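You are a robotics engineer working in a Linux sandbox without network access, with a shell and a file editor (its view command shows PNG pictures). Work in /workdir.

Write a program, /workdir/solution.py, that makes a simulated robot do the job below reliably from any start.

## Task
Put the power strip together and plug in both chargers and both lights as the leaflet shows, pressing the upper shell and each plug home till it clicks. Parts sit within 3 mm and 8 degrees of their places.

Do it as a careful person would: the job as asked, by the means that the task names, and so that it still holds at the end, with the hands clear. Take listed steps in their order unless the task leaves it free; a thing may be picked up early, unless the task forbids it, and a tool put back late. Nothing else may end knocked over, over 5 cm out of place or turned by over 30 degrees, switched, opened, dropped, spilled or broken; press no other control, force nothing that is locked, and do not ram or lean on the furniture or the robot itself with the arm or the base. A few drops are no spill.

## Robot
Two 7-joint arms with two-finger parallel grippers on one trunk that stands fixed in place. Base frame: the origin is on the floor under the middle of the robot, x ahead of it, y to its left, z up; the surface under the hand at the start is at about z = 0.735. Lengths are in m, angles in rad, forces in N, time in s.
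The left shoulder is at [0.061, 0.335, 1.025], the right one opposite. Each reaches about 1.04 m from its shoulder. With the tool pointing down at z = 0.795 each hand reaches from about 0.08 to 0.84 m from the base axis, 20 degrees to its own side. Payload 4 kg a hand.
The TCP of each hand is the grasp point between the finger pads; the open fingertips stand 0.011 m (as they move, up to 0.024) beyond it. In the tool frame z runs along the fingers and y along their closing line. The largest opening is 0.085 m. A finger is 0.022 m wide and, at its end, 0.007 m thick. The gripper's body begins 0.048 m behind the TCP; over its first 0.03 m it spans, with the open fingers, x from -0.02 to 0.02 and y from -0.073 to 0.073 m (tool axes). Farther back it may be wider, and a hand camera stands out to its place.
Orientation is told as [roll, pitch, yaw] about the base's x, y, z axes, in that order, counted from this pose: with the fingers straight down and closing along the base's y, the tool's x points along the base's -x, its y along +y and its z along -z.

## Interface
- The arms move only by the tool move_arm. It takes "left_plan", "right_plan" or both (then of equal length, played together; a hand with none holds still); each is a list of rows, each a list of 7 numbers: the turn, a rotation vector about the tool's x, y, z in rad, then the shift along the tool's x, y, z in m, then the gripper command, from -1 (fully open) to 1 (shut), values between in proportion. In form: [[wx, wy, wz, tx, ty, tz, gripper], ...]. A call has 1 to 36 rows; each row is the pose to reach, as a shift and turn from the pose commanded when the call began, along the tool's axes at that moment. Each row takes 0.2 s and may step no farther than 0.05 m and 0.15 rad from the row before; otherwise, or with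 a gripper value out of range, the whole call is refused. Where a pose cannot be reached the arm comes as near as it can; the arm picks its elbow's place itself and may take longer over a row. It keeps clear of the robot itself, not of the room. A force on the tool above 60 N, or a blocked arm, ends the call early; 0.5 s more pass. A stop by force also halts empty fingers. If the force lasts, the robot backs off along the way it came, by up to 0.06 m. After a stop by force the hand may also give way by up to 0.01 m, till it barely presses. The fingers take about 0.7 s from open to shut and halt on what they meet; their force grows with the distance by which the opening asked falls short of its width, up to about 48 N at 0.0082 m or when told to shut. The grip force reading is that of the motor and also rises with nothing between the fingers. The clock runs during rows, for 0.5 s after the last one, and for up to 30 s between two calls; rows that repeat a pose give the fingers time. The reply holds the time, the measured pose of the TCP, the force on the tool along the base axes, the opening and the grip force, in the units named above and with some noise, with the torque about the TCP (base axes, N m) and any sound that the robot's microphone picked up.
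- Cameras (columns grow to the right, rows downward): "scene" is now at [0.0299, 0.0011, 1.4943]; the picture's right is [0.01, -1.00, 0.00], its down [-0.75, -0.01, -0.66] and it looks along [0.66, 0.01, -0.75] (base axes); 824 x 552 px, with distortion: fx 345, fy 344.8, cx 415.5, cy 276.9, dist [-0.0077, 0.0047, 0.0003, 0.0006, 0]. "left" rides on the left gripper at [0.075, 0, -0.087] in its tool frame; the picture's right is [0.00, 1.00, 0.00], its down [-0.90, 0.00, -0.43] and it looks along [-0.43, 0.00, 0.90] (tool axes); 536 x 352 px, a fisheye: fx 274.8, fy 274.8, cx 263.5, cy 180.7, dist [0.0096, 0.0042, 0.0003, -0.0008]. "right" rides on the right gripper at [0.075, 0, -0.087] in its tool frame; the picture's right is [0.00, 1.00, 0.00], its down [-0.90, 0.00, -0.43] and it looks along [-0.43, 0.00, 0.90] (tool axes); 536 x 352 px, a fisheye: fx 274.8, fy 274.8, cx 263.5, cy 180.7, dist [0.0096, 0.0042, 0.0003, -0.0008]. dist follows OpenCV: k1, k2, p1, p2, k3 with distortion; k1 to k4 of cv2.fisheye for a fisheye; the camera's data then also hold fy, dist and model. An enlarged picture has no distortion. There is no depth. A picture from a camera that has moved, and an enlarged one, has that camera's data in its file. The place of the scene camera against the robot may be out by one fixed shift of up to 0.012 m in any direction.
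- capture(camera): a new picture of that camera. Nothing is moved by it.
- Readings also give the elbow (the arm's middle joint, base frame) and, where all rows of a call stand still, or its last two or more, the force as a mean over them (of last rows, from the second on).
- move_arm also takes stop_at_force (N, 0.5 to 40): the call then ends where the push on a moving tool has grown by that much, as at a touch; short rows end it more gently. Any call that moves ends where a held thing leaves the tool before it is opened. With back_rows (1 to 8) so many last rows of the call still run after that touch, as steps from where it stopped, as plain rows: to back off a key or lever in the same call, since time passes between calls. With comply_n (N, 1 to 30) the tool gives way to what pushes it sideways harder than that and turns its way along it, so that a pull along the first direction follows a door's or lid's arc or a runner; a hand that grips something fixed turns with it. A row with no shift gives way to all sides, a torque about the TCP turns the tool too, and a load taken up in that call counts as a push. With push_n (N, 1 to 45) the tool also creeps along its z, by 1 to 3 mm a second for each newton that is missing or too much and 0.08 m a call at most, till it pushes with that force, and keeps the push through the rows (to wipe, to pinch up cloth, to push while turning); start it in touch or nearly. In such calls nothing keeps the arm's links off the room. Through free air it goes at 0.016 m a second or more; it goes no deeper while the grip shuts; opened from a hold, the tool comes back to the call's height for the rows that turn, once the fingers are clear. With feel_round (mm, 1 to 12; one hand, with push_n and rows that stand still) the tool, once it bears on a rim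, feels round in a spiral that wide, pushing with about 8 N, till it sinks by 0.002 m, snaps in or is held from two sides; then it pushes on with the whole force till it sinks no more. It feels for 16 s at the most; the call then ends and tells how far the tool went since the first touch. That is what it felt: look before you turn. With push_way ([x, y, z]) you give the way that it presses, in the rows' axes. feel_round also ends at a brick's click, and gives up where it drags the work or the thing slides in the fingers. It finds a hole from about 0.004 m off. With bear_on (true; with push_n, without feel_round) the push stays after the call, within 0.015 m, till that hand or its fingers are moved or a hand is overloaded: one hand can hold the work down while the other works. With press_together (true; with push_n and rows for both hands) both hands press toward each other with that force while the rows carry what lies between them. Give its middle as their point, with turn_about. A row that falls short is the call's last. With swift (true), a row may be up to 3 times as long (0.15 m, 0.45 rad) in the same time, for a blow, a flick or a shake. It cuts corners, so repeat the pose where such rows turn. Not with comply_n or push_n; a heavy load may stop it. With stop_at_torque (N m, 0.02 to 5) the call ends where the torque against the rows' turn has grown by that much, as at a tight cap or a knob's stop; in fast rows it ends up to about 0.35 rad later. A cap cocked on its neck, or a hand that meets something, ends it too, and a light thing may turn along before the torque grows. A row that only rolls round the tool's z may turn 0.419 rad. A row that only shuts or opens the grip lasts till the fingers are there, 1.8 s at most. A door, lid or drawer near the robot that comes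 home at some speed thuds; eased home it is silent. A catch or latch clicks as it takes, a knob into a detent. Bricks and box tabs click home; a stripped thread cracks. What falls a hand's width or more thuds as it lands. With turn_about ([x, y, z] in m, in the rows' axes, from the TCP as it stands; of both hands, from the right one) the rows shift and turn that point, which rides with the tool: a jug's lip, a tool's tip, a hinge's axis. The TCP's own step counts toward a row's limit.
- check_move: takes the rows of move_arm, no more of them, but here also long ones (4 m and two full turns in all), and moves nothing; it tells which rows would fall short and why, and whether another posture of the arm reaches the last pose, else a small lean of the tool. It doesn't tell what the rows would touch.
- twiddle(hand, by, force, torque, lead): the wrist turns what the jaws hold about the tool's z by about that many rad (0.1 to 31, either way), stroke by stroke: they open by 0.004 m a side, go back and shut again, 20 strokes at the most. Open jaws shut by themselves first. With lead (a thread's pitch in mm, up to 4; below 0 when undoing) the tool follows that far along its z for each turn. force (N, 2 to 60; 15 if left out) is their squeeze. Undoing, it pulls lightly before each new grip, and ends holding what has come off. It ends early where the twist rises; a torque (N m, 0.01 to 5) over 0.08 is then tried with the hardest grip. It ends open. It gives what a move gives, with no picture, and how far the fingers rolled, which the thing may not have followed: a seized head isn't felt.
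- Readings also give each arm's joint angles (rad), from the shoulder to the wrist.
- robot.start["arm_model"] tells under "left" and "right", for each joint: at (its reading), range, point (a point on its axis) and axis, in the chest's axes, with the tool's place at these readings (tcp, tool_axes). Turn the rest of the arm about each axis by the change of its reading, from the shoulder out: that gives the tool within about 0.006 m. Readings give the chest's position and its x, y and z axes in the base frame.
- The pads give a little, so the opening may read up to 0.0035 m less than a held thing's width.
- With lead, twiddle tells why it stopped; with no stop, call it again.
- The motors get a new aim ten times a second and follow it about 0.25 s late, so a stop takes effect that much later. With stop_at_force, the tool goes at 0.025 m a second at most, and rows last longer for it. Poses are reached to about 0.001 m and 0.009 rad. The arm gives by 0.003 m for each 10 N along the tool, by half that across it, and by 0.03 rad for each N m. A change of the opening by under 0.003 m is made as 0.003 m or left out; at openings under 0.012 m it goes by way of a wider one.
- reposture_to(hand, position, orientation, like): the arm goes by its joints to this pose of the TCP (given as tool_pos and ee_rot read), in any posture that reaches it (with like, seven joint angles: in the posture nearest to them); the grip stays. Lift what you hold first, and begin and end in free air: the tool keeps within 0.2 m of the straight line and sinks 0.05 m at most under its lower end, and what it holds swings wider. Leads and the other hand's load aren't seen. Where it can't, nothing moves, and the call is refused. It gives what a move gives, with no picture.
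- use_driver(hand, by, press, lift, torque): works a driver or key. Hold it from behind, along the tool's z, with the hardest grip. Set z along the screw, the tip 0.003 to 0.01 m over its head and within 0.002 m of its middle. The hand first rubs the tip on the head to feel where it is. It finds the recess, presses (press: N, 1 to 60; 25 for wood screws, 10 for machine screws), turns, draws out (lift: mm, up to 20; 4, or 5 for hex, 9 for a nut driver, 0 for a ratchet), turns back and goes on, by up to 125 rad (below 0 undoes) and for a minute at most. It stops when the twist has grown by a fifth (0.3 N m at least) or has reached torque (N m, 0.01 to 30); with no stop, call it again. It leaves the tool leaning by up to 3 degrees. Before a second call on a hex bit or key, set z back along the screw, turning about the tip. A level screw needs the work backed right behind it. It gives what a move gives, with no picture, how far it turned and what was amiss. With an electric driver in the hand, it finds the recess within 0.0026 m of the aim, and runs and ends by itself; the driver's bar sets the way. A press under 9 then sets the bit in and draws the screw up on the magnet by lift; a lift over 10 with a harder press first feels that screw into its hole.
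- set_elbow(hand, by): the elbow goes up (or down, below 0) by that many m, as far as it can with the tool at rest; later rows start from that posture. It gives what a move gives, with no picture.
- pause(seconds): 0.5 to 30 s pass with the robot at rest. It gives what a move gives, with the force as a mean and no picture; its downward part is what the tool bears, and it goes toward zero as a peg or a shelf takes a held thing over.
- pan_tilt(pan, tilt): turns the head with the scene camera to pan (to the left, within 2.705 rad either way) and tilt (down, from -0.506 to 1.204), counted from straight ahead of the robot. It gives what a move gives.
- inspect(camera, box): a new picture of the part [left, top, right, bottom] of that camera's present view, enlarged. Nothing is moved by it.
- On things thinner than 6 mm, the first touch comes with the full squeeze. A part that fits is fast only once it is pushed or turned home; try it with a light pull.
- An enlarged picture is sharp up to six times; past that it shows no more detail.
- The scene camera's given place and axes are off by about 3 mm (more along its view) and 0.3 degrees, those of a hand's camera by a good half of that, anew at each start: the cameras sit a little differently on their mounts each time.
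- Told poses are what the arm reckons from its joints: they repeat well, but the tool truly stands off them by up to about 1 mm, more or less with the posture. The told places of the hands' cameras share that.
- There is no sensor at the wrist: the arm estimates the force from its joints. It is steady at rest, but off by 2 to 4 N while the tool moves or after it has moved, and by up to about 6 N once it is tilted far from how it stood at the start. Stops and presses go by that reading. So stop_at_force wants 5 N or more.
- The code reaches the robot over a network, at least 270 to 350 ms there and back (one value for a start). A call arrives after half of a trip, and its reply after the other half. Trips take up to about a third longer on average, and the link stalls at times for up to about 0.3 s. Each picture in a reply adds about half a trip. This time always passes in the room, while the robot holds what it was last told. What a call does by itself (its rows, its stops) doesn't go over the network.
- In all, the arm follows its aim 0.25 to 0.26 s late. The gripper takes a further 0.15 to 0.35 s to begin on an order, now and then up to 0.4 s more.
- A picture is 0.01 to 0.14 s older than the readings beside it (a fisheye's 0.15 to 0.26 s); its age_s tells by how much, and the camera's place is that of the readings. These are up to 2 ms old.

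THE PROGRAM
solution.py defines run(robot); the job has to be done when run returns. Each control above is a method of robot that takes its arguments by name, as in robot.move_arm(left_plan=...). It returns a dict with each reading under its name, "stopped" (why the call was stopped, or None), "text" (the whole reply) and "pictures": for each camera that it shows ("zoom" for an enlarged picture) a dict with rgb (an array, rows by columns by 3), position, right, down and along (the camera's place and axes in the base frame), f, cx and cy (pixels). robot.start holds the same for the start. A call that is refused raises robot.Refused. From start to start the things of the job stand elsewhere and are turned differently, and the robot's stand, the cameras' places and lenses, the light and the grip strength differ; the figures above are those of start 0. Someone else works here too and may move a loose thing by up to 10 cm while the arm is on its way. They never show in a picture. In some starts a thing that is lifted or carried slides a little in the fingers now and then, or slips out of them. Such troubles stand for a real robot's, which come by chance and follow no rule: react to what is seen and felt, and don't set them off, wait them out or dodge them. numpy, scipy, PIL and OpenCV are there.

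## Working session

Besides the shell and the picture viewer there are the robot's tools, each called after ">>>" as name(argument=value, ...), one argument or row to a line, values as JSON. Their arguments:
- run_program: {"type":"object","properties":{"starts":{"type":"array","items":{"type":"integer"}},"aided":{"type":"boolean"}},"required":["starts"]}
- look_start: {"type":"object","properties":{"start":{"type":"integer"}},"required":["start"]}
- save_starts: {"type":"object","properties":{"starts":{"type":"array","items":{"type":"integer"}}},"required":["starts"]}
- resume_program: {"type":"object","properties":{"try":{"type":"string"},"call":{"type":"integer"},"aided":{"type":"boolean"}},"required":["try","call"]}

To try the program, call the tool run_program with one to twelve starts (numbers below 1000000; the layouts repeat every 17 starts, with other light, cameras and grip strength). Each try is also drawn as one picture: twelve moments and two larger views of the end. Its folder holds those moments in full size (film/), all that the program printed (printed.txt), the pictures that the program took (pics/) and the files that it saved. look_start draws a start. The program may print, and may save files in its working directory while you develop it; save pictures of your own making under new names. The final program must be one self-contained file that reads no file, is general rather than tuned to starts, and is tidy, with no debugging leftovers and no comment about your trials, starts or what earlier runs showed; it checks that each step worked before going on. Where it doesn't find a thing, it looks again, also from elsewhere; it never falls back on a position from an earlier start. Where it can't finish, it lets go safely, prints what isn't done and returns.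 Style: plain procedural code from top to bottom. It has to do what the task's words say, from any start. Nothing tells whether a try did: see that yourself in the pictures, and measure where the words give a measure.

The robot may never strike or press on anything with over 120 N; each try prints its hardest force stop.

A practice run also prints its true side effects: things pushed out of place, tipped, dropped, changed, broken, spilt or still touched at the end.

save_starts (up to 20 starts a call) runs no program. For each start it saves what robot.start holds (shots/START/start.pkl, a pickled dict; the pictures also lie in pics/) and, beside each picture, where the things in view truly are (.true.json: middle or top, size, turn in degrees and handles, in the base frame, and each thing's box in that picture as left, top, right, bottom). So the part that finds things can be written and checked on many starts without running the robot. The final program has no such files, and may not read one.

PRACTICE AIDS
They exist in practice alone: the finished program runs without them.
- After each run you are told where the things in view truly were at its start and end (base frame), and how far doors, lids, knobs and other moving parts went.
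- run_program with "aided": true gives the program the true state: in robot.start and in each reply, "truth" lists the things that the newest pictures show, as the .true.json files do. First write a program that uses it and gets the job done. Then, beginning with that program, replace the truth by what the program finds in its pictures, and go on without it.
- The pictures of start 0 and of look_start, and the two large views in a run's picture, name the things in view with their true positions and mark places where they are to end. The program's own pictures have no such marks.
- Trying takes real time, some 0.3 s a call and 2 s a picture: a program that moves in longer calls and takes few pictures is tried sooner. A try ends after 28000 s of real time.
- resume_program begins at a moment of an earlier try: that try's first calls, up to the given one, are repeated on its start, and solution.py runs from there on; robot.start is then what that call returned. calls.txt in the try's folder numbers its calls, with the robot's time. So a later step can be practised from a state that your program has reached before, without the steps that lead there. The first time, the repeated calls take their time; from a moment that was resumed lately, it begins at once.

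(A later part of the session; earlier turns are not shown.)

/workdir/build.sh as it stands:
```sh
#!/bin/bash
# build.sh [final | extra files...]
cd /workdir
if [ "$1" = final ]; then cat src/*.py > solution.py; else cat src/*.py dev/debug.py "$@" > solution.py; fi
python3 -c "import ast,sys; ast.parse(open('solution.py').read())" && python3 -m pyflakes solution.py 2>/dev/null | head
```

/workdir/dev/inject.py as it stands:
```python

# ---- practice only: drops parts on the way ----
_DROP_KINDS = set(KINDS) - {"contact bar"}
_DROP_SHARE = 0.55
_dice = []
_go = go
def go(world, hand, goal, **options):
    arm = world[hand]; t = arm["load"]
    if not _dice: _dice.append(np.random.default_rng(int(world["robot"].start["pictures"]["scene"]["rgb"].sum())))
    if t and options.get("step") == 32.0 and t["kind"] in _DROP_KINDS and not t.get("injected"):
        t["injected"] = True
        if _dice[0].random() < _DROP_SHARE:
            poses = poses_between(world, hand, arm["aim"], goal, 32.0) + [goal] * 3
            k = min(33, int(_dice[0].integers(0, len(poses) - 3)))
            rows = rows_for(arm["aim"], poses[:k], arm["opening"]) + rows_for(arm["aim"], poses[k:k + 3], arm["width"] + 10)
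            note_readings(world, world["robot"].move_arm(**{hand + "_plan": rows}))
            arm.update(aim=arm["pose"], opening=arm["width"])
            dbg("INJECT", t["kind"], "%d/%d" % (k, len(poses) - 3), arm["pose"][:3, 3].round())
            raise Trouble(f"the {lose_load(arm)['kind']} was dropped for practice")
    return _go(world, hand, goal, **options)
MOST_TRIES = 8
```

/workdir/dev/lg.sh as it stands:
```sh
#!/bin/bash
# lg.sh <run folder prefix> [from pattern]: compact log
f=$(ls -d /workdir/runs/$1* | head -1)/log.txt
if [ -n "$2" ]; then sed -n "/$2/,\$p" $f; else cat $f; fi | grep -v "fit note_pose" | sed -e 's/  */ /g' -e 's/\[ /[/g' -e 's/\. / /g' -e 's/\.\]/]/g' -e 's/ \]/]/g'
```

```bash
cd /workdir; dev/lg.sh 018_start34 | sed -n '/== upper shell/,$p' | grep -v "fit judge\| pic " | cut -c1-150 | head -62
```

```text
== upper shell (call 225)
 PLAN upper shell l worth 1.2 w54/68 tip [0 0 12] pick yaw 180 lean 0 r615 place yaw 90 lean 0 r653 1.2s
 #227 t463 l [671 315.2 820.2] e [0.3 -0.3 -1.1] [-5 2 -2] F [1 -1 0] w68.5 0N 
 LOOK upper shell True [670.1 316.2 758.5] tilt 0 /0 err [0.1 1.2 -0.5] flat 0.3s
 #229 t465 l [670.1 316.1 806.9] e [-0 -0.1 -0.6] [-5 1 1] F [0 -2 0] w68.5 0N 
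 #230 t467 l [669.4 315.8 775] e [-0.7 -0.4 -1] [3 3 1] F [0 0 2] w68.5 0N 8.0 
 #231 t469 l [669.7 315.8 775.5] e [-0.4 -0.4 -0.5] [3 1 2] F [2 -1 2] w53.9 38N 
 #232 t470 l [670.2 316.4 823.2] e [0.1 0.2 -0.1] [3 1 2] F [-1 -1 -2] w53.9 38N 
 #233 t475 l [559 -9.3 833.1] e [-0.5 0.1 -0.6] [1 -4 1] F [-1 -1 -2] w53.9 38N 
 fit look_at_load upper shell d [0.5 -0.2 -2.1] deg [-0.2 0 -0.1] sc 0.61 sup 371
 fit look_at_load upper shell d [0.5 -0.2 -2.2] deg [-0.2 0 -0.1] sc 0.60 sup 369
 LOAD [559.3 -9.2 814] tilt 0 /0 err [1.3 1.8 -0] None
 fit arm_error JIG d [1.4 0.4 0] deg [0.1 -0.1 -0.1] sc 0.53 sup 118
 #236 t478 l [610.9 -9.3 832.8] e [0.1 0.1 -0.8] [0 1 2] F [0 -1 -1] w53.9 39N 
 #237 t480 l [611.4 -9.6 820] e [0.6 -0.2 -0] [0 1 2] F [-2 -1 1] w53.9 39N 8.0 
 #238 t485 l [611.6 -9.4 784] e [0.8 -0 5] [-10 0 0] F [-1 2 8] w53.9 38N 8.0 
 #239 t487 l [611.8 -9.6 783.8] e [1.3 -0.7 10] [-3 -3 0] F [-4 4 15] w53.9 39N 
 #240 t489 l [611.9 -9.6 783.5] e [2.5 -1.7 14.9] [-5 -6 0] F [-4 1 19] w53.9 39N 
 #241 t490 l [611.9 -9.4 783.3] e [3.4 -2 19.9] [-5 -6 0] F [-5 2 26] w53.9 39N 
 #242 t492 l [612.1 -9.5 783] e [4.7 -2.7 24.8] [-8 -11 1] F [-6 4 32] w53.9 39N 
 #243 t494 l [612.3 -9.6 779.8] e [6.5 -3.9 26.8] [-14 -13 -1] F [-3 1 35] w53.9 39N 
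 #244 t496 l [612.2 -9.8 774.4] e [7 -4.4 26.6] [-15 -13 -1] F [-3 -1 35] w53.9 39N 
 #245 t499 l [611.5 -9.3 775.5] e [0.7 0.1 1.1] [-5 -1 2] F [1 -1 2] w53.9 47N 
 #246 t500 l [610.4 -9.1 774.3] e [-0.4 0.3 -0.1] [-5 -1 2] F [-3 -2 1] w61.1 0N 
 #247 t502 l [611.2 -9.4 818.8] e [0.4 -0 -0.6] [-5 -1 2] F [-1 0 1] w61.1 0N 
PRINT Trouble: the upper shell isn't home
 #248 t506 l [380.7 480.4 1000.5] e [0.7 0.4 0.5] [-1 3 -1] F [-1 -1 0] w61.1 0N 
== upper shell (call 248)
 #249 t510 r [574.7 29.5 937.3] e [0.3 0.7 -1] [-1 1 -1] F [0 -2 -1] w85.3 0N 
 LOOK upper shell True [609.9 -10.5 765.2] tilt 0 /1 err [-0.1 0.5 0.2] 23.5s
 #251 t536 r [609.8 -10 830.4] e [0.3 -0.2 -0.2] [2 -2 4] F [-2 -1 -1] w38.1 0N 
 #252 t540 r [609.9 -9.8 802.6] e [0.4 -0 5] [0 0 4] F [-2 0 2] w38.1 0N 8.0 STOP row 10 (right hand): touch; the 
 #253 t542 r [610.1 -9.7 802.4] e [0.7 0.1 5] [2 -2 4] F [-4 0 8] w38.1 1N 
 #254 t543 r [610.3 -9.7 802.1] e [1.3 0 9.9] [2 -4 4] F [-5 -2 14] w38.4 2N 
 #255 t545 r [610.4 -9.4 801.4] e [2.1 0.7 14.4] [1 -5 4] F [-6 -3 21] w38.7 4N 
 #256 t548 r [610.2 -9.1 801.5] e [2.8 1.6 19.7] [3 -3 4] F [-6 -3 27] w37.2 9N 
 #257 t549 r [610.3 -9 801.4] e [3.9 2.4 24.8] [3 -4 2] F [-8 -5 34] w37.2 9N 
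 #258 t551 r [610.2 -9 801.4] e [5.2 3.3 30] [5 -7 4] F [-7 -4 40] w37.2 10N 
 #259 t553 r [610.1 -9 801.3] e [6.3 4.1 34.4] [7 -9 4] F [-7 -4 46] w37.2 10N 
 #260 t554 r [609.9 -8.9 801.2] e [7.4 4.9 36.3] [8 -10 4] F [-6 -3 48] w37.5 12N 
 #261 t556 r [609.6 -8.9 801.5] e [8.2 5.6 37.9] [11 -14 2] F [-5 -2 49] w38.1 13N 
 #262 t559 r [609.7 -9.3 802.8] e [0.2 0.5 1.3] [2 0 2] F [-2 -1 4] w35.7 1N 
 #263 t560 r [609.3 -9.9 826.6] e [-0.2 -0.1 -19] [0 3 2] F [0 -2 0] w38.1 0N STOP row 3 (right hand): the held thing left the tool; the commanded pos
PRINT Trouble: the right hand was stopped: stopped in row 3 (right hand): the held thing left the tool; the commanded pose is now the measured one
 #264 t564 r [380 -480.2 1000.7] e [0 -0.2 0.7] [-3 1 5] F [1 1 -2] w38.1 0N 
== upper shell (call 264)
 #265 t567 r [610.2 -10.4 831] e [0.7 -0.6 0.4] [0 0 2] F [2 -1 -1] w38.1 0N 
 #266 t571 r [610.3 -9.6 802.4] e [0.8 0.2 4.8] [0 0 2] F [0 -1 1] w38.4 0N 8.0 STOP row 10 (right hand): touch; the 
 #267 t572 r [610 -9.6 802.2] e [0.8 0.2 5] [2 -3 2] F [1 -1 6] w38.4 0N 
 #268 t574 r [610.4 -9.5 801.9] e [1.4 0.4 9.9] [2 -3 2] F [-1 -3 13] w38.7 2N 
 #269 t576 r [610.5 -9.1 801.5] e [2.1 1.2 14.7] [4 -5 2] F [-2 -3 20] w38.7 3N 
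 #270 t578 r [610.2 -8.9 801.6] e [2.6 1.9 20] [5 -5 3] F [-3 -4 27] w37.2 9N 
 #271 t580 r [610.2 -8.9 801.5] e [3.9 2.5 25.1] [5 -5 3] F [-4 -5 34] w37.2 10N 
 #272 t582 r [610.1 -8.8 801.5] e [5 3.5 30.3] [9 -9 4] F [-3 -4 40] w37.2 10N 
 #273 t583 r [610 -8.8 801.4] e [6.1 4.2 34.5] [10 -11 4] F [-3 -4 45] w37.2 11N 
 #274 t585 r [609.9 -8.7 801.5] e [7.2 5.1 37.1] [10 -14 4] F [-2 -4 47] w37.5 12N 
 #275 t586 r [609.8 -8.7 801.5] e [8.1 5.7 38.8] [12 -16 3] F [-3 -3 49] w38.1 14N 
 #276 t589 r [609.7 -8.9 802.9] e [0.2 0.9 1.4] [2 0 4] F [1 -1 3] w35.3 1N 
 #277 t590 r [610.5 -9.5 826.8] e [1 0.3 -18.8] [0 2 4] F [-1 -1 -2] w38.1 0N STOP row 3 (right hand): the held thing left the tool; the commanded pos
PRINT Trouble: the right hand was stopped: stopped in row 3 (right hand): the held thing left the tool; the commanded pose is now the measured one
 #278 t594 r [379.6 -480.1 1000.2] e [-0.4 -0.1 0.2] [-3 -1 1] F [0 0 -1] w38.1 0N 
== upper shell (call 278)
```

```bash
cd /workdir && ls && wc -l src/*.py && cat build.sh
```

```text
build.sh
dev
pics
resume.sh
runs
shots
solution.py
src
start0
  130 src/a_geom.py
  145 src/b_models.py
  220 src/c_fit.py
  148 src/d_arm.py
  264 src/e_find.py
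  225 src/f_plan.py
   89 src/g_travel.py
  244 src/h_look.py
  273 src/i_steps.py
 1738 total
#!/bin/bash
# build.sh [final | extra files...]
cd /workdir
if [ "$1" = final ]; then cat src/*.py > solution.py; else cat src/*.py dev/debug.py "$@" > solution.py; fi
python3 -c "import ast,sys; ast.parse(open('solution.py').read())" && python3 -m pyflakes solution.py 2>/dev/null | head
```

```bash
cd /workdir && cat src/i_steps.py
```

```text
# ---------------------------------------------------------------------------
# Taking a part and putting it in.
# ---------------------------------------------------------------------------

SQUEEZE = 9.0
SEAT_SLACK = 3.5
GIVE = 0.4
PUSH_STEP = 13.0
GENTLE_PUSH = 12.0
HARDEST_PUSH = 52.0
NUDGES = ((0, 0), (0, 0), (1.2, 0), (-1.2, 0), (0, 1.2), (0, -1.2))


def first_feasible(world, thing, plans):
    """The first of the plans that hasn't failed twice and that the robot says it can reach."""
    for plan in [plan for plan in plans if untried(thing, plan)][:10]:
        start, end = thing["pose"] @ plan["grasp"], plan["target"] @ plan["grasp"]
        park(world, OTHER[plan["hand"]])
        if in_reach(world, plan["hand"], [raised(start, LOOK_RISE), start, raised(end, 60), end]):
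            return plan
    return None


def choose_plan(world, thing, aside):
    """A plan to put a thing in, or to move it to a better place first; with aside, only to move it."""
    maps = graded_maps(world, thing)
    picks = picks_for(world, thing["kind"], thing["pose"], maps)
    plan = None if aside else first_feasible(world, thing, seating_plans(world, thing, picks, maps))
    if plan is None or (plan["worth"] < -3.5 and thing["stagings"] < 2 and KINDS[thing["kind"]]["reversible"]):
        return first_feasible(world, thing, staging_plans(world, thing, picks, maps)) or plan
    return plan


def untried(thing, plan):
    misses = [off_by(thing["pose"] @ plan["grasp"], earlier) for earlier in thing["grips"]]
    return sum(gap < 5 and twist < 0.25 for gap, twist in misses) < 2


def approach(world, thing, aside=False):
    """Brings a hand over a thing, with a plan that still suits what the hand's camera shows there."""
    for _ in range(5):
        plan, planned = choose_plan(world, thing, aside), thing["pose"]
        if plan is None:
            return None
        travel(world, plan["hand"], raised(planned @ plan["grasp"], LOOK_RISE), plan["opening"])
        look_closely(world, plan["hand"], thing)
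        grip = thing["pose"] @ plan["grasp"]
        clear = clearance_grades(graded_maps(world, thing), grip[:3, :3], grip[None, :3, 3], plan["width"],
                                 (plan["opening"] - plan["width"]) / 2)[0]
        if clear and alike(body_of(thing), planned, thing["pose"], 8, 0.15):
            return plan
    raise Trouble(f"the {thing['kind']} keeps showing in a different place")


def grip(world, thing, plan):
    hand, arm, pose = plan["hand"], world[plan["hand"]], thing["pose"] @ plan["grasp"]
    thing["grips"].append(pose)
    go(world, hand, raised(pose, 0.7 * LOOK_RISE), step=15.0)
    if lower(world, hand, pose) > 2.5:
        thing.update(measured=False, flat=False)
        raise Trouble(f"the fingers met something on the way to the {thing['kind']}")
    follow(world, hand, [arm["aim"]], max(0.0, plan["width"] - SQUEEZE), touching=True)
    if not -min(3.6, plan["width"] / 2) < arm["width"] - plan["width"] < 2:
        follow(world, hand, [arm["aim"]], plan["opening"], touching=True)
        thing.update(measured=False, fallen=True)
        raise Trouble(f"the fingers didn't close squarely on the {thing['kind']}")
    grasp = inv(thing["pose"]) @ arm["pose"]
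    grasp[:3, 3] += grasp[:3, 1] * ((plan["grasp"] - grasp)[:3, 3] @ grasp[:3, 1])
    arm.update(load=thing, grasp=grasp, held_width=arm["width"], origin=thing["pose"])
    thing.update(clicks=world["clicks"], measured=False)
    for other in neighbours(world, thing, 5):
        other["measured"] = False


def let_go(world, hand):
    arm = world[hand]
    arm["load"]["pose"] = arm["load"]["last"] = arm["pose"] @ inv(arm["grasp"])
    arm["load"] = None
    follow(world, hand, [arm["aim"]], arm["width"] + 1 + 2 * release_spread(arm["width"]), touching=True)
    go(world, hand, raised(arm["aim"], LOOK_RISE + max(0.0, arm["pose"][2, 3] - arm["aim"][2, 3])), step=12.0, settle=1)


def clicked(world, thing):
    """Whether a click has been heard since the thing was last gripped."""
    return world["clicks"] > thing.get("clicks", np.inf)


def press_home(world, hand, home, entered, resting_force):
    """Pushes straight down, harder and harder, till a click is heard.

    The push stays gentle as long as the tool stands more than the height "entered" above its home.
    """
    arm, clicks, start = world[hand], world["clicks"], world[hand]["aim"]
    for _ in range(12):
        force, gap = arm["force"] - resting_force, arm["pose"][2, 3] - home[2, 3]
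        wanting = (HARDEST_PUSH if gap < entered else GENTLE_PUSH) - force[2]
        if world["clicks"] > clicks or wanting < 3 or gap < -4:
            break
        step = GIVE * (force * (0.6, 0.6, 0) - min(PUSH_STEP, wanting) * EZ)
        if move(world, hand, moved(arm["aim"], step), step=1.5, settle=1, touching=True):
            break
    move(world, hand, raised(start, arm["pose"][2, 3] - start[2, 3]), step=4.0, touching=True)


def press_on_top(world, thing, goal):
    """Presses a thing that stands in its seat home with the fingertips."""
    kind = KINDS[thing["kind"]]
    opening = kind.get("straddle", 0.0)
    point = apply(goal, (0, 0, kind["body"]["skin"][:, 2].max() + fingertip(opening)))
    homes = {hand: tool_pose(point, turn_of(world["strip"])[2] + np.pi * (hand == "left")) for hand in HANDS}
    hand = min(HANDS, key=lambda hand: strain(world, hand, homes[hand][:3, :3], point[None])[0])
    travel(world, hand, raised(homes[hand], 30), opening)
    thing["clicks"], resting_force = world["clicks"], world[hand]["force"]
    lower(world, hand, raised(homes[hand], -3), step=3.5)
    if not clicked(world, thing):
        press_home(world, hand, homes[hand], kind["clicks"] + 1, resting_force)
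    go(world, hand, raised(homes[hand], LOOK_RISE), step=12.0)
    thing["measured"] = False
    if not clicked(world, thing):
        raise Trouble(f"the {thing['kind']} doesn't click")


def set_down(world, hand, target):
    """Lowers the held thing straight down till it rests, at about the target's height, and lets go."""
    arm = world[hand]
    lower(world, hand, raised(arm["aim"], (target @ arm["grasp"] - arm["aim"])[2, 3] - 10), step=3.0)
    let_go(world, hand)


def stage(world, hand, target):
    """Moves the held thing to a free place."""
    arm, thing = world[hand], world[hand]["load"]
    travel(world, hand, raised(target @ arm["grasp"], 20))
    look_at_load(world, hand)
    go_over(world, hand, target @ arm["grasp"])
    set_down(world, hand, target)
    thing.update(flat=True, fallen=False, stagings=thing["stagings"] + 1)


def set_in(world, hand, goal):
    """Puts the held thing into its seat and presses it home if it is to click."""
    arm, thing = world[hand], world[hand]["load"]
    kind = KINDS[thing["kind"]]
    drop, aside = kind.get("drop", 0.0), kind.get("aside", 0.0) * world["strip"][:3, 1]
    entered = kind.get("clicks", drop + SEAT_SLACK)
    for nudge in NUDGES:
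        travel(world, hand, moved(goal @ arm["grasp"], aside + (kind["depth"] + 20) * EZ))
        look_at_load(world, hand)
        seen_goal = arm_error(world, hand) @ goal
        home = seen_goal @ frame((*nudge, 0)) @ arm["grasp"]
        go_over(world, hand, home)
        resting_force = arm["force"]
        if lower(world, hand, raised(home, kind["depth"] + 4)) < 2:
            lower(world, hand, raised(home, drop or -3), step=2.0)
            if "clicks" in kind and not clicked(world, thing):
                press_home(world, hand, home, entered, resting_force)
        if arm["pose"][2, 3] - home[2, 3] < entered:
            let_go(world, hand)
            if clicked(world, thing) if "clicks" in kind else seated(world, hand, thing, seen_goal):
                return
            thing.update(flat=False, fallen=True)
            raise Trouble(f"the {thing['kind']} isn't home")
    raise Trouble(f"the {thing['kind']} doesn't go into its seat")


def clear_away(world, thing):
    """Moves a neighbour that keeps the fingers from a thing."""
    for other in neighbours(world, thing, 30):
        make_sure_of(world, other)
        plan = approach(world, other, aside=True)
        if plan:
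            grip(world, other, plan)
            return stage(world, plan["hand"], plan["target"])
    thing.update(pose=None, fallen=True, grips=[])
    raise Trouble(f"there is no way to grip the {thing['kind']}")


def seat_under(world, thing):
    """The goal at which a thing already stands, if there is one; it may be yet to press home."""
    for goal in goals_of(world, thing):
        shift = (thing["pose"] - goal)[:3, 3]
        if (np.hypot(*shift[:2]) < 2.5 and -4 < shift[2] < KINDS[thing["kind"]].get("clicks", SEAT_SLACK)
                and off_by(thing["pose"], goal)[1] < 0.1):
            return goal
    return None


def advance(world, thing):
    """Takes the next step with a thing: frees it, moves it nearer or puts it in. Returns its goal once it is in."""
    if thing["pose"] is None:
        find_again(world, thing)
    make_sure_of(world, thing)
    goal = seat_under(world, thing)
    if goal is not None:
        if "clicks" in KINDS[thing["kind"]] and not clicked(world, thing):
            press_on_top(world, thing, goal)
        return goal
    plan = approach(world, thing)
    if plan is None:
        clear_away(world, thing)
        return None
    grip(world, thing, plan)
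    if not plan["seated"]:
        stage(world, plan["hand"], plan["target"])
        return None
    set_in(world, plan["hand"], plan["target"])
    return plan["target"]


def clear_hands(world):
    """Puts back what is still held, or puts it down where the hand is, and parks both arms."""
    for hand in HANDS:
        arm = world[hand]
        if arm["load"] and arm["width"] < arm["held_width"] - min(4, arm["held_width"] / 2):
            lose_load(arm)
        if arm["load"]:
            with contextlib.suppress(Trouble):
                travel(world, hand, raised(arm["origin"] @ arm["grasp"], 20))
        if arm["load"]:
            arm["load"]["flat"] = False
            set_down(world, hand, arm["origin"])
    for hand in HANDS:
        try:
            park(world, hand)
        except Trouble:
            unwind(world, hand)


# ---------------------------------------------------------------------------
# The job.
# ---------------------------------------------------------------------------

MOST_TRIES = 12
CHECKED_AFTER = ("charging module", "socket insert", "stick lamp")


def left_to_do(world):
    return [thing for thing in world["things"] if not thing["done"]]


def run(robot):
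    world = new_world(robot)
    assemble(world)


def assemble(world):
    robot = world["robot"]
    troubled = False
    while left_to_do(world) and left_to_do(world)[0]["tries"] < MOST_TRIES:
        thing = left_to_do(world)[0]
        thing["tries"] += 1
        try:
            if troubled:
                clear_hands(world)
            troubled = False
            if not world["ready"]:
                get_bearings(world)
            goal = advance(world, thing)
            if goal is not None:
                thing.update(pose=goal, last=goal, done=True)
                if thing["kind"] in CHECKED_AFTER and all(rest["kind"] != thing["kind"] for rest in left_to_do(world)):
                    survey(world, scene_views(world))
        except (Trouble, robot.Refused) as trouble:
            print("Trouble:", trouble)
            troubled = True
    try:
        clear_hands(world)
    except (Trouble, robot.Refused) as trouble:
        print("The hands aren't clear:", trouble)
    undone = ", ".join(thing["kind"] for thing in left_to_do(world))
    print(f"Not done: {undone}." if undone else "The power strip is together and all four plugs have clicked home.")
```

```bash
cd /workdir && cat src/a_geom.py src/b_models.py src/d_arm.py
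```

```text
import contextlib
import functools
import itertools
import re

import cv2
import numpy as np
from scipy.spatial.transform import Rotation

# ---------------------------------------------------------------------------
# Rigid frames. All lengths in this file are millimetres, all angles radians.
# ---------------------------------------------------------------------------

EX, EY, EZ = np.eye(3)
QUARTER = np.pi / 2


def frame(shift=(0, 0, 0), turn=(0, 0, 0)):
    pose = np.eye(4)
    pose[:3, :3] = cv2.Rodrigues(np.array(turn, float))[0]
    pose[:3, 3] = shift
    return pose


def axes_frame(origin, x, y, z):
    pose = np.eye(4)
    pose[:3] = np.array([x, y, z, origin], float).T
    return pose


def inv(pose):
    return axes_frame(-pose[:3, :3].T @ pose[:3, 3], *pose[:3, :3])


def apply(pose, points):
    return np.asarray(points, float) @ pose[:3, :3].T + pose[:3, 3]


def turn_of(pose):
    return Rotation.from_matrix(pose[:3, :3]).as_rotvec()


def moved(pose, shift=(0, 0, 0), turn=(0, 0, 0), about=None):
    """The pose turned about a point (its own origin by default) and shifted, in outer axes."""
    about = pose[:3, 3] if about is None else np.asarray(about, float)
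    return frame(about + shift, turn) @ frame(-about) @ pose


def raised(pose, height):
    return moved(pose, (0, 0, height))


def unit(vector):
    return vector / (np.linalg.norm(vector, axis=-1, keepdims=True) + 1e-12)


def wrap(angle):
    return (angle + np.pi) % (2 * np.pi) - np.pi


# ---------------------------------------------------------------------------
# Shapes: solids (boxes and cylinders, sharp or rounded) and lines drawn on them.
# ---------------------------------------------------------------------------

SIGNS = np.array(list(itertools.product((-1, 1), repeat=3)), float)
CREASE, BORDER, HOLE = range(3)


def block(x, y, z, colour=None, radius=0.0, round_section=False):
    """A solid; x and y are a width about zero or a span, z is a span. Without a colour it isn't looked for."""
    spans = np.array([(-s / 2, s / 2) if np.isscalar(s) else sorted(s) for s in (x, y, z)], float)
    middle, half = spans.mean(1), (spans[:, 1] - spans[:, 0]) / 2
    if round_section:
        around, up = np.meshgrid(np.linspace(0, 2 * np.pi, 40, endpoint=False), np.linspace(0, QUARTER, 7))
        out = half[0] - radius + radius * np.cos(up)
        cap = np.stack([out * np.cos(around), out * np.sin(around), half[2] - radius + radius * np.sin(up)], -1)
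        skin = np.vstack([cap.reshape(-1, 3), cap.reshape(-1, 3) * (1, 1, -1)])
    elif radius:
        around, up = np.meshgrid(np.linspace(0, QUARTER, 6), np.linspace(0, QUARTER, 6))
        ball = np.stack([np.cos(up) * np.cos(around), np.cos(up) * np.sin(around), np.sin(up)], -1).reshape(-1, 3)
        skin = (SIGNS[:, None] * (half - radius + radius * ball)).reshape(-1, 3)
    else:
        skin = SIGNS * half
    return dict(middle=middle, half=half, radius=radius, round=round_section, colour=colour, skin=skin + middle)


def rectangle(x, y, z, length, width):
    return np.array([(x + i * length / 2, y + j * width / 2, z) for i, j in ((-1, -1), (1, -1), (1, 1), (-1, 1))])


def circle(x, y, z, radius):
    return np.array([(x + radius * np.cos(a), y + radius * np.sin(a), z) for a in np.arange(20) * np.pi / 10])


def shape(solids, holes=(), even=True):
    """Holes are closed lines on top, each with the colour around it. An even shape looks the same end for end."""
    skin = np.vstack([solid["skin"] for solid in solids])
    return dict(solids=solids, holes=holes, even=even, skin=skin, middle=(skin.min(0) + skin.max(0)) / 2)


def distance_to(body, pose, points):
    """Signed distance of points from a shape that stands at a pose."""
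    local = apply(inv(pose), points)
    least = np.full(local.shape[:-1], np.inf)
    for solid in body["solids"]:
        over = np.abs(local - solid["middle"])
        half = solid["half"]
        if solid["round"]:
            over, half = np.stack([np.hypot(over[..., 0], over[..., 1]), over[..., 2]], -1), half[1:]
        over = over - half + solid["radius"]
        gap = np.linalg.norm(np.maximum(over, 0), axis=-1) + np.minimum(over.max(-1), 0) - solid["radius"]
        least = np.minimum(least, gap)
    return least


def hidden_by(body, pose, eye, points, owner=None, grow=-0.25):
    """Which points the shape hides from the eye; a point is never hidden by the solid that owns it."""
    back = inv(pose)
    eye = apply(back, eye)
    ray = apply(back, points) - eye
    ray[np.abs(ray) < 1e-9] = 1e-9
    hidden = np.zeros(len(points), bool)
    for index, solid in enumerate(body["solids"]):
        half = solid["half"] + grow - 0.1 * solid["radius"]
        a, b = (solid["middle"] - half - eye) / ray, (solid["middle"] + half - eye) / ray
        enter, leave = np.minimum(a, b).max(1), np.maximum(a, b).min(1)
        hit = (enter < leave) & (enter < 1) & (leave > 0)
        hidden |= hit if owner is None else hit & (owner != index)
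    return hidden


# ---------------------------------------------------------------------------
# The kit. In a part's own frame x runs along the strip, y across it and z up from its foot.
# The strip's frame lies on the board under the lower shell's middle, with x away from "MAINS IN".
# ---------------------------------------------------------------------------

TABLE_HEIGHT = 735.0
BOARD_THICKNESS = 9.0
SHELL_FLOOR = 4.0
STRIP_TOP = 33.6
SOCKETS = (-36.0, 12.0, 60.0)
WINDOWS = [(-104, 11.2, 15.2), (-77, 16.8, 31.1), *[(x, 35.2, 35.2) for x in SOCKETS], (108, 23.0, 31.2)]
PINS = [block(3.6, (y - 1.8, y + 1.8), (-15, 2), "steel", 1.79, True) for y in (-9.5, 9.5)]

JIG = shape(
    [block((i * 70.2, i * 109.8), (j * 27.7, j * 38.7), (3.89, 3.9), "wood") for i in (-1, 1) for j in (-1, 1)]
    + [block((i * 135.6, i * 146.6), 39.6, (3.89, 3.9), "wood") for i in (-1, 1)]
    + [block((x - 16, x + 16), (118, 162), (0, 16.8), "wood") for x in (200, 260, 320)]
    + [block((123, 147), (124, 156), (0, 13.8), "wood")]
    + [block((x - 7.5, x + 7.5), (y + j * 2, y + j * 7), (0, 5)) for x in (-70, 40) for y in (105, 165) for j in (-1, 1)]
    + [block(265, 49, (0, 12)), block(270, 54, (0, 3))])
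TABLE_TOP = shape([block(1100, (-120, 260), (-100, 100))])
BOARD = shape([block(740, (-90, 210), (-BOARD_THICKNESS, 0))])
LEAFLET = shape([block(421, (0, 299), (-3, 0), "grey"), block(421, (10, 299), (-20, -3))])
LEAFLET_PLACE = frame((0, 241, -8), (np.pi / 3, 0, 0))


def charger(colour):
    return shape([block(24, 36, (0, 40), colour, 4.0), *PINS], [(rectangle(0, 0, 40, 5, 11.5), colour)])


def grip_face(axis, width, first, second, least_area=45, yaw=0.0, worth=0.0):
    """Two faces that the jaws can take: the axis between them and their spans along the other axes."""
    spans = [(-s / 2, s / 2) if np.isscalar(s) else s for s in (first, second)]
    spans.insert(axis % 3, (-width / 2, width / 2) if np.isscalar(width) else width)
    low, high = np.array(spans, float).T
    return dict(axis=axis, low=low, high=high, least_area=least_area, axes=frame(turn=(0, 0, yaw)), worth=worth)


def module_faces(length):
    return [grip_face(1, 40, length, (2, 25.5)), grip_face(0, length, 40, (2, 25.5))]


def pin_face(height):
    """A plug's top and the tips of its pins; the pad has to cover both pins."""
    return grip_face(2, (-15, height), 7, 20, least_area=133, worth=-1.0)


CHARGER_FACES = [grip_face(1, 36, 17, (3.5, 36.5)), grip_face(0, 24, 29, (3.5, 36.5)), grip_face(2, (0, 40), 17, 29),
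                 pin_face(40)]

# For each kind of part: its shape, the colour that gives it away, the faces to grip, how far it must
# rise to be clear of its seat, and whether it may go in turned by half a turn.
KINDS = {
    "contact bar": dict(
        body=shape([block(147, 2.85, (0.5, 13.5), "brass")]), colour="brass", depth=10, drop=4.5, reversible=False,
        slides=(6, 0.5, 0.5, 1, 0.5, 1), faces=[grip_face(1, 3, 147, (0, 13.5)), grip_face(2, (0, 13.5), 147, 3)]),
    "overload breaker": dict(
        body=shape([block(14, 40, (1.3, 25.5), "yellow"), block(10, 14, (25.5, 28), "grey"),
                    block(5, 5, (28, 32.8), "yellow", 0.6, True)]),
        colour="yellow", depth=10, reversible=False, faces=module_faces(14)),
    "rocker module": dict(
        body=shape([block(22, 40, (1.3, 25.5), "grey"), block(16, 30, (25.5, 29.5)),
                    block(12, 24, (30, 30.01), "red"), block(10, 16, (30, 33.5))]),
        colour="red", depth=10, reversible=False, faces=module_faces(22)),
    "charging module": dict(
        body=shape([block(30, 40, (1.3, 25.5), "teal"), block(21, 29, (25.5, 29.6), "teal")],
                   [(rectangle(0, 0, 29.4, 5, 12.8), "teal")]),
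        colour="teal", depth=10, reversible=False, faces=module_faces(30)),
    "socket insert": dict(
        body=shape([block(40, 40, (15.7, 25.5), "grey"), block(40, (14.4, 20), (1.3, 15.7), "grey"),
                    block(40, (-20, -14.4), (1.3, 15.7), "grey"), block(33.4, 33.4, (25.5, 29.6), "grey")],
                   [(circle(0, y, 29.4, 2.7), "grey") for y in (-9.5, 9.5)]),
        colour="grey", depth=14, reversible=True,
        faces=[grip_face(1, 40, 40, (2, 25.5)), grip_face(0, 40, 40, (15.7, 25.5)), grip_face(2, (0, 29.6), 33, 33)]),
    "upper shell": dict(
        body=shape([block(270, 54, (0, 29.5), "grey")],
                   [(rectangle(x, 0, 29.5, length, width), "grey") for x, length, width in WINDOWS], even=False),
        colour="grey", depth=34, clicks=8, aside=-50, straddle=38, reversible=False, faces=[grip_face(1, 54, 270, (0, 29.5))]),
    "green charger": dict(body=charger("green"), colour="green", depth=15, clicks=12.5, reversible=True, faces=CHARGER_FACES),
    "pink charger": dict(body=charger("pink"), colour="pink", depth=15, clicks=12.5, reversible=True, faces=CHARGER_FACES),
    "night light": dict(
        body=shape([block(30, 36, (0, 18), "grey", 4.0), block(28, 28, (10, 44), "orange", 8.0, True), *PINS]),
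        colour="orange", depth=15, clicks=12.5, reversible=True,
        faces=[grip_face(1, 36, 23, (3.5, 14.5)), grip_face(0, 30, 29, (3.5, 14.5)), pin_face(44)]
        + [grip_face(0, 28, 7, (19, 36), 90, np.radians(yaw), -1.5) for yaw in (-70, -18, 18, 70)]),
    "stick lamp": dict(
        body=shape([block(12, 20, (0, 16), "purple", 2.0), block(10, 18, (13, 50), "grey", 3.0),
                    block(4.4, 12, (-11, 0))]),
        colour="purple", depth=11, clicks=9, reversible=False,
        faces=[grip_face(0, 10, 13, (24, 47.5)), grip_face(1, 18, 5, (24, 47.5)), grip_face(1, 20, 9, (1.5, 14.5))]),
}

# The leaflet's steps, in order: each part and where its foot sits in the strip's frame.
STEPS = [("contact bar", (11.5, 9.5, SHELL_FLOOR)), ("contact bar", (11.5, -9.5, SHELL_FLOOR)),
         ("overload breaker", (-104, 0, SHELL_FLOOR)), ("rocker module", (-77, 0, SHELL_FLOOR)),
         ("charging module", (108, 0, SHELL_FLOOR)), *[("socket insert", (x, 0, SHELL_FLOOR)) for x in SOCKETS],
         ("upper shell", (0, 0, SHELL_FLOOR)),
         *[(kind, (x, 0, STRIP_TOP)) for kind, x in zip(("green charger", "pink charger", "night light"), SOCKETS)],
         ("stick lamp", (108, 0, STRIP_TOP))]


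# ---------------------------------------------------------------------------
# The hand, in the tool's frame.
# ---------------------------------------------------------------------------

def fingertip(opening):
    """How far the fingertips stand beyond the tool's point."""
    return 57.15 * np.sqrt(1 - (opening / 114.3 - 0.087) ** 2) - 32.3


def finger_solids(opening, spread=0.0):
    """Pads and links, with the room that they sweep when each opens by so much more."""
    tip, inner = fingertip(opening), opening / 2
    return [block(width, (side * (inner + near), side * (inner + far + spread)), (tip - high, tip - low))
            for width, near, far, low, high in ((22, 0, 7.2, 0, 38), (20, 5, 15, 17, 32), (28, 0, 24, 30, 44),
                                                (40, -2, 33, 40, 66)) for side in (-1, 1)]


HAND_BODY = [block(40, 146, (-100, -52)), block(90, 90, (-310, -78), None, 15.0, True),
             block((58, 106), 32, (-124, -78)), block((40, 88), 96, (-168, -122)), block((-64, -35), 56, (-130, -80))]


def surface_points(solids, spacings):
    clouds = []
    for solid, spacing in zip(solids, spacings):
        steps = [np.linspace(-1, 1, int(np.ceil(2 * half / spacing)) + 1) for half in solid["half"]]
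        grid = np.stack(np.meshgrid(*steps), -1).reshape(-1, 3)
        grid = grid[np.abs(grid).max(1) > 0.999]
        if solid["round"]:
            grid[:, :2] /= np.maximum(np.linalg.norm(grid[:, :2], axis=1), 1)[:, None]
        clouds.append(solid["middle"] + grid * solid["half"])
    return np.vstack(clouds)


HAND_BODY_POINTS = surface_points(HAND_BODY, (20, 30, 16, 24, 16))


def hand_cover(opening):
    """What of the hand can hide things from its own camera."""
    tip, inner = fingertip(opening) - 4, opening / 2
    parts = ((21, inner + 1.2, inner + 7.5, tip - 36, tip), (20, inner + 5, inner + 15, tip - 30, tip - 14),
             (26, inner + 1.5, inner + 22, tip - 42, tip - 27), (34, inner / 2 + 7, inner + 33, -52, tip - 42))
    return shape([block(width, (side * near, side * far), (low, high))
                  for width, near, far, low, high in parts for side in (-1, 1)] + [block(34, 146, (-100, -54))])

# ---------------------------------------------------------------------------
# Moving the arms and taking pictures.
# ---------------------------------------------------------------------------

HANDS = ("left", "right")
SIDE = {"left": 1, "right": -1}
OTHER = {"left": "right", "right": "left"}
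FINGERS_DOWN = frame(turn=(0, np.pi, 0))
FULL_OPENING = 85.0
WRIST_LENGTH = 309.5
ARM_REACH = 731.0


class Trouble(Exception):
    """A step that didn't work as meant."""


def note_readings(world, reply):
    for hand in HANDS:
        arm = world[hand]
        if hand + "_tool_pos" in reply:
            turn = Rotation.from_euler("xyz", reply[hand + "_ee_rot"]).as_rotvec()
            arm["pose"] = frame(1000 * np.array(reply[hand + "_tool_pos"]), turn) @ FINGERS_DOWN
            arm["force"] = np.array(reply[hand + "_wrist_force"])
            arm["width"] = 1000 * reply[hand + "_grip_width"]
    world["clicks"] += len(re.findall("heard:.*(click|snap)", reply["text"]))


def tool_pose(position, yaw, lean=(0, 0, 0)):
    """Fingers down, turned by yaw about the vertical, then leant by a level rotation vector."""
    return frame(position, lean) @ frame(turn=(0, 0, yaw)) @ FINGERS_DOWN


def wrist_turn(world, hand, pose):
    """How far the wrist is wound from its stop (0 to a full turn), and the distance from shoulder to wrist."""
    forearm = apply(pose, (0, 0, -WRIST_LENGTH)) - world[hand]["shoulder"]
    local = pose[:3, :3].T @ forearm
    return (SIDE[hand] * np.arctan2(-local[1], -local[0]) + 0.5) % (2 * np.pi) - 0.5, np.linalg.norm(forearm)


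def pose_numbers(world, hand, pose):
    """Position, yaw and lean of a tool pose, with the yaw counted the way the wrist can wind."""
    axis = np.cross(-EZ, pose[:3, 2])
    lean = unit(axis) * np.arctan2(np.linalg.norm(axis), -pose[2, 2])
    upright = frame(turn=-lean) @ pose
    yaw = np.arctan2(-upright[1, 0], -upright[0, 0])
    wound = SIDE[hand] * wrist_turn(world, hand, pose)[0]
    return np.r_[pose[:3, 3], wound + wrap(yaw - wound), lean]


def poses_between(world, hand, start, end, step):
    """Evenly spaced poses, at most a step apart; a radian of turn counts as 330 mm."""
    a, b = pose_numbers(world, hand, start), pose_numbers(world, hand, end)
    turn = np.abs(b - a)[3] + np.linalg.norm((b - a)[4:])
    count = max(1, int(np.ceil(max(np.linalg.norm((b - a)[:3]), 330 * turn) / step)))
    return [tool_pose(n[:3], n[3], n[4:]) for n in np.linspace(a, b, count + 1)[1:]]


def rows_for(start, poses, opening):
    steps = [inv(start) @ pose for pose in poses]
    grip = float(np.clip(1 - 2 * opening / FULL_OPENING, -1, 1))
    return [[*map(float, turn_of(step)), *map(float, step[:3, 3] / 1000), grip] for step in steps]


def lose_load(arm):
    thing, arm["load"] = arm["load"], None
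    thing.update(pose=None, last=arm["pose"] @ inv(arm["grasp"]), fallen=True)
    return thing


def follow(world, hand, poses, opening=None, touching=False, **options):
    """Takes the tool through the poses, one row each. Returns why it stopped, if it did.

    Rows count from the commanded pose, which the robot doesn't tell; it is tracked here as the aim.
    In free air the measured pose corrects the aim; while touching it doesn't, since the arm gives.
    """
    arm = world[hand]
    arm["opening"] = arm["opening"] if opening is None else opening
    for first in range(0, len(poses), 36):
        part = poses[first:first + 36]
        reply = world["robot"].move_arm(**{hand + "_plan": rows_for(arm["aim"], part, arm["opening"])}, **options)
        note_readings(world, reply)
        gap, twist = off_by(arm["pose"], part[-1])
        if reply["stopped"] and not touching:
            arm["aim"] = arm["pose"]
        elif reply["stopped"]:
            way = unit(part[-1][:3, 3] - arm["aim"][:3, 3])
            arm["aim"] = moved(part[-1], way * (way @ (arm["pose"] - part[-1])[:3, 3]))
        elif touching:
            arm["aim"] = part[-1]
        else:
            share = 1.0 if gap > 2.5 or twist > 0.025 else 0.25
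            miss = inv(part[-1]) @ arm["pose"]
            arm["aim"] = part[-1] @ frame(share * miss[:3, 3], share * turn_of(miss))
        if reply["stopped"] and "left the tool" in reply["stopped"] and arm["load"]:
            raise Trouble(f"the {lose_load(arm)['kind']} slipped out of the fingers")
        if reply["stopped"]:
            return reply["stopped"]
    return None


def move(world, hand, goal, step=46.0, opening=None, settle=0, **options):
    poses = poses_between(world, hand, world[hand]["aim"], goal, step)
    return follow(world, hand, poses + [goal] * settle, opening, **options)


def off_by(pose, goal):
    return np.linalg.norm(pose[:3, 3] - goal[:3, 3]), np.linalg.norm(turn_of(inv(pose) @ goal))


def enlarge(world, camera, points, margin=0.0):
    """An enlarged picture of the part of a camera's view that holds the points."""
    lens = world[camera]["lens"]
    told = world[camera]["pose"] @ world[camera]["mount"]
    seen = apply(inv(told), points)
    seen = (seen[:, None] + margin * SIGNS[::2, [0, 1]] @ np.eye(3)[:2]).reshape(-1, 3)
    outward = np.hypot(seen[:, 0], seen[:, 1]) + 1e-9
    angle = np.arctan2(outward, seen[:, 2])
    radius = angle if lens["model"] == "fisheye" else np.tan(np.minimum(angle, 1.4))
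    pixels = lens["f"] * seen[:, :2] * (radius / outward)[:, None] + (lens["cx"], lens["cy"])
    size = np.array(lens["size"])
    low = np.clip(pixels.min(0), 0, size - 40)
    high = np.clip(pixels.max(0), low + 40, size)
    reply = world["robot"].inspect(camera=camera, box=[int(n) for n in (*low, *high)])
    view = make_view(reply["pictures"]["zoom"], world[camera]["mount_error"], world[camera]["cast"])
    if camera in HANDS:
        view["hand"] = [(hand_cover(world[camera]["width"]), world[camera]["pose"])]
    return view


def new_world(robot):
    start = robot.start
    things = [dict(kind=kind, goal=goal, pose=None, done=False, flat=False, measured=False, fallen=False,
                   grips=[], missed=[], stagings=0, tries=0) for kind, goal in STEPS]
    world = dict(robot=robot, clicks=0, strip=None, leaflet=None, ready=False, things=things)
    for camera in (*HANDS, "scene"):
        picture = start["pictures"][camera]
        lens = dict({key: picture[key] for key in ("model", "f", "cx", "cy")}, size=picture["rgb"].shape[1::-1])
        world[camera] = dict(lens=lens, pose=np.eye(4), mount_error=np.eye(4), cast=np.ones(3))
    note_readings(world, start)
    for camera in (*HANDS, "scene"):
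        world[camera]["mount"] = inv(world[camera]["pose"]) @ told_pose(start["pictures"][camera])
    for hand in HANDS:
        shoulder = np.array(start["chest position"]) + start["arm_model"][hand]["point"][1] @ np.array(start["chest axes"])
        world[hand].update(shoulder=1000 * shoulder, opening=FULL_OPENING, aim=world[hand]["pose"], load=None)
    return world
```

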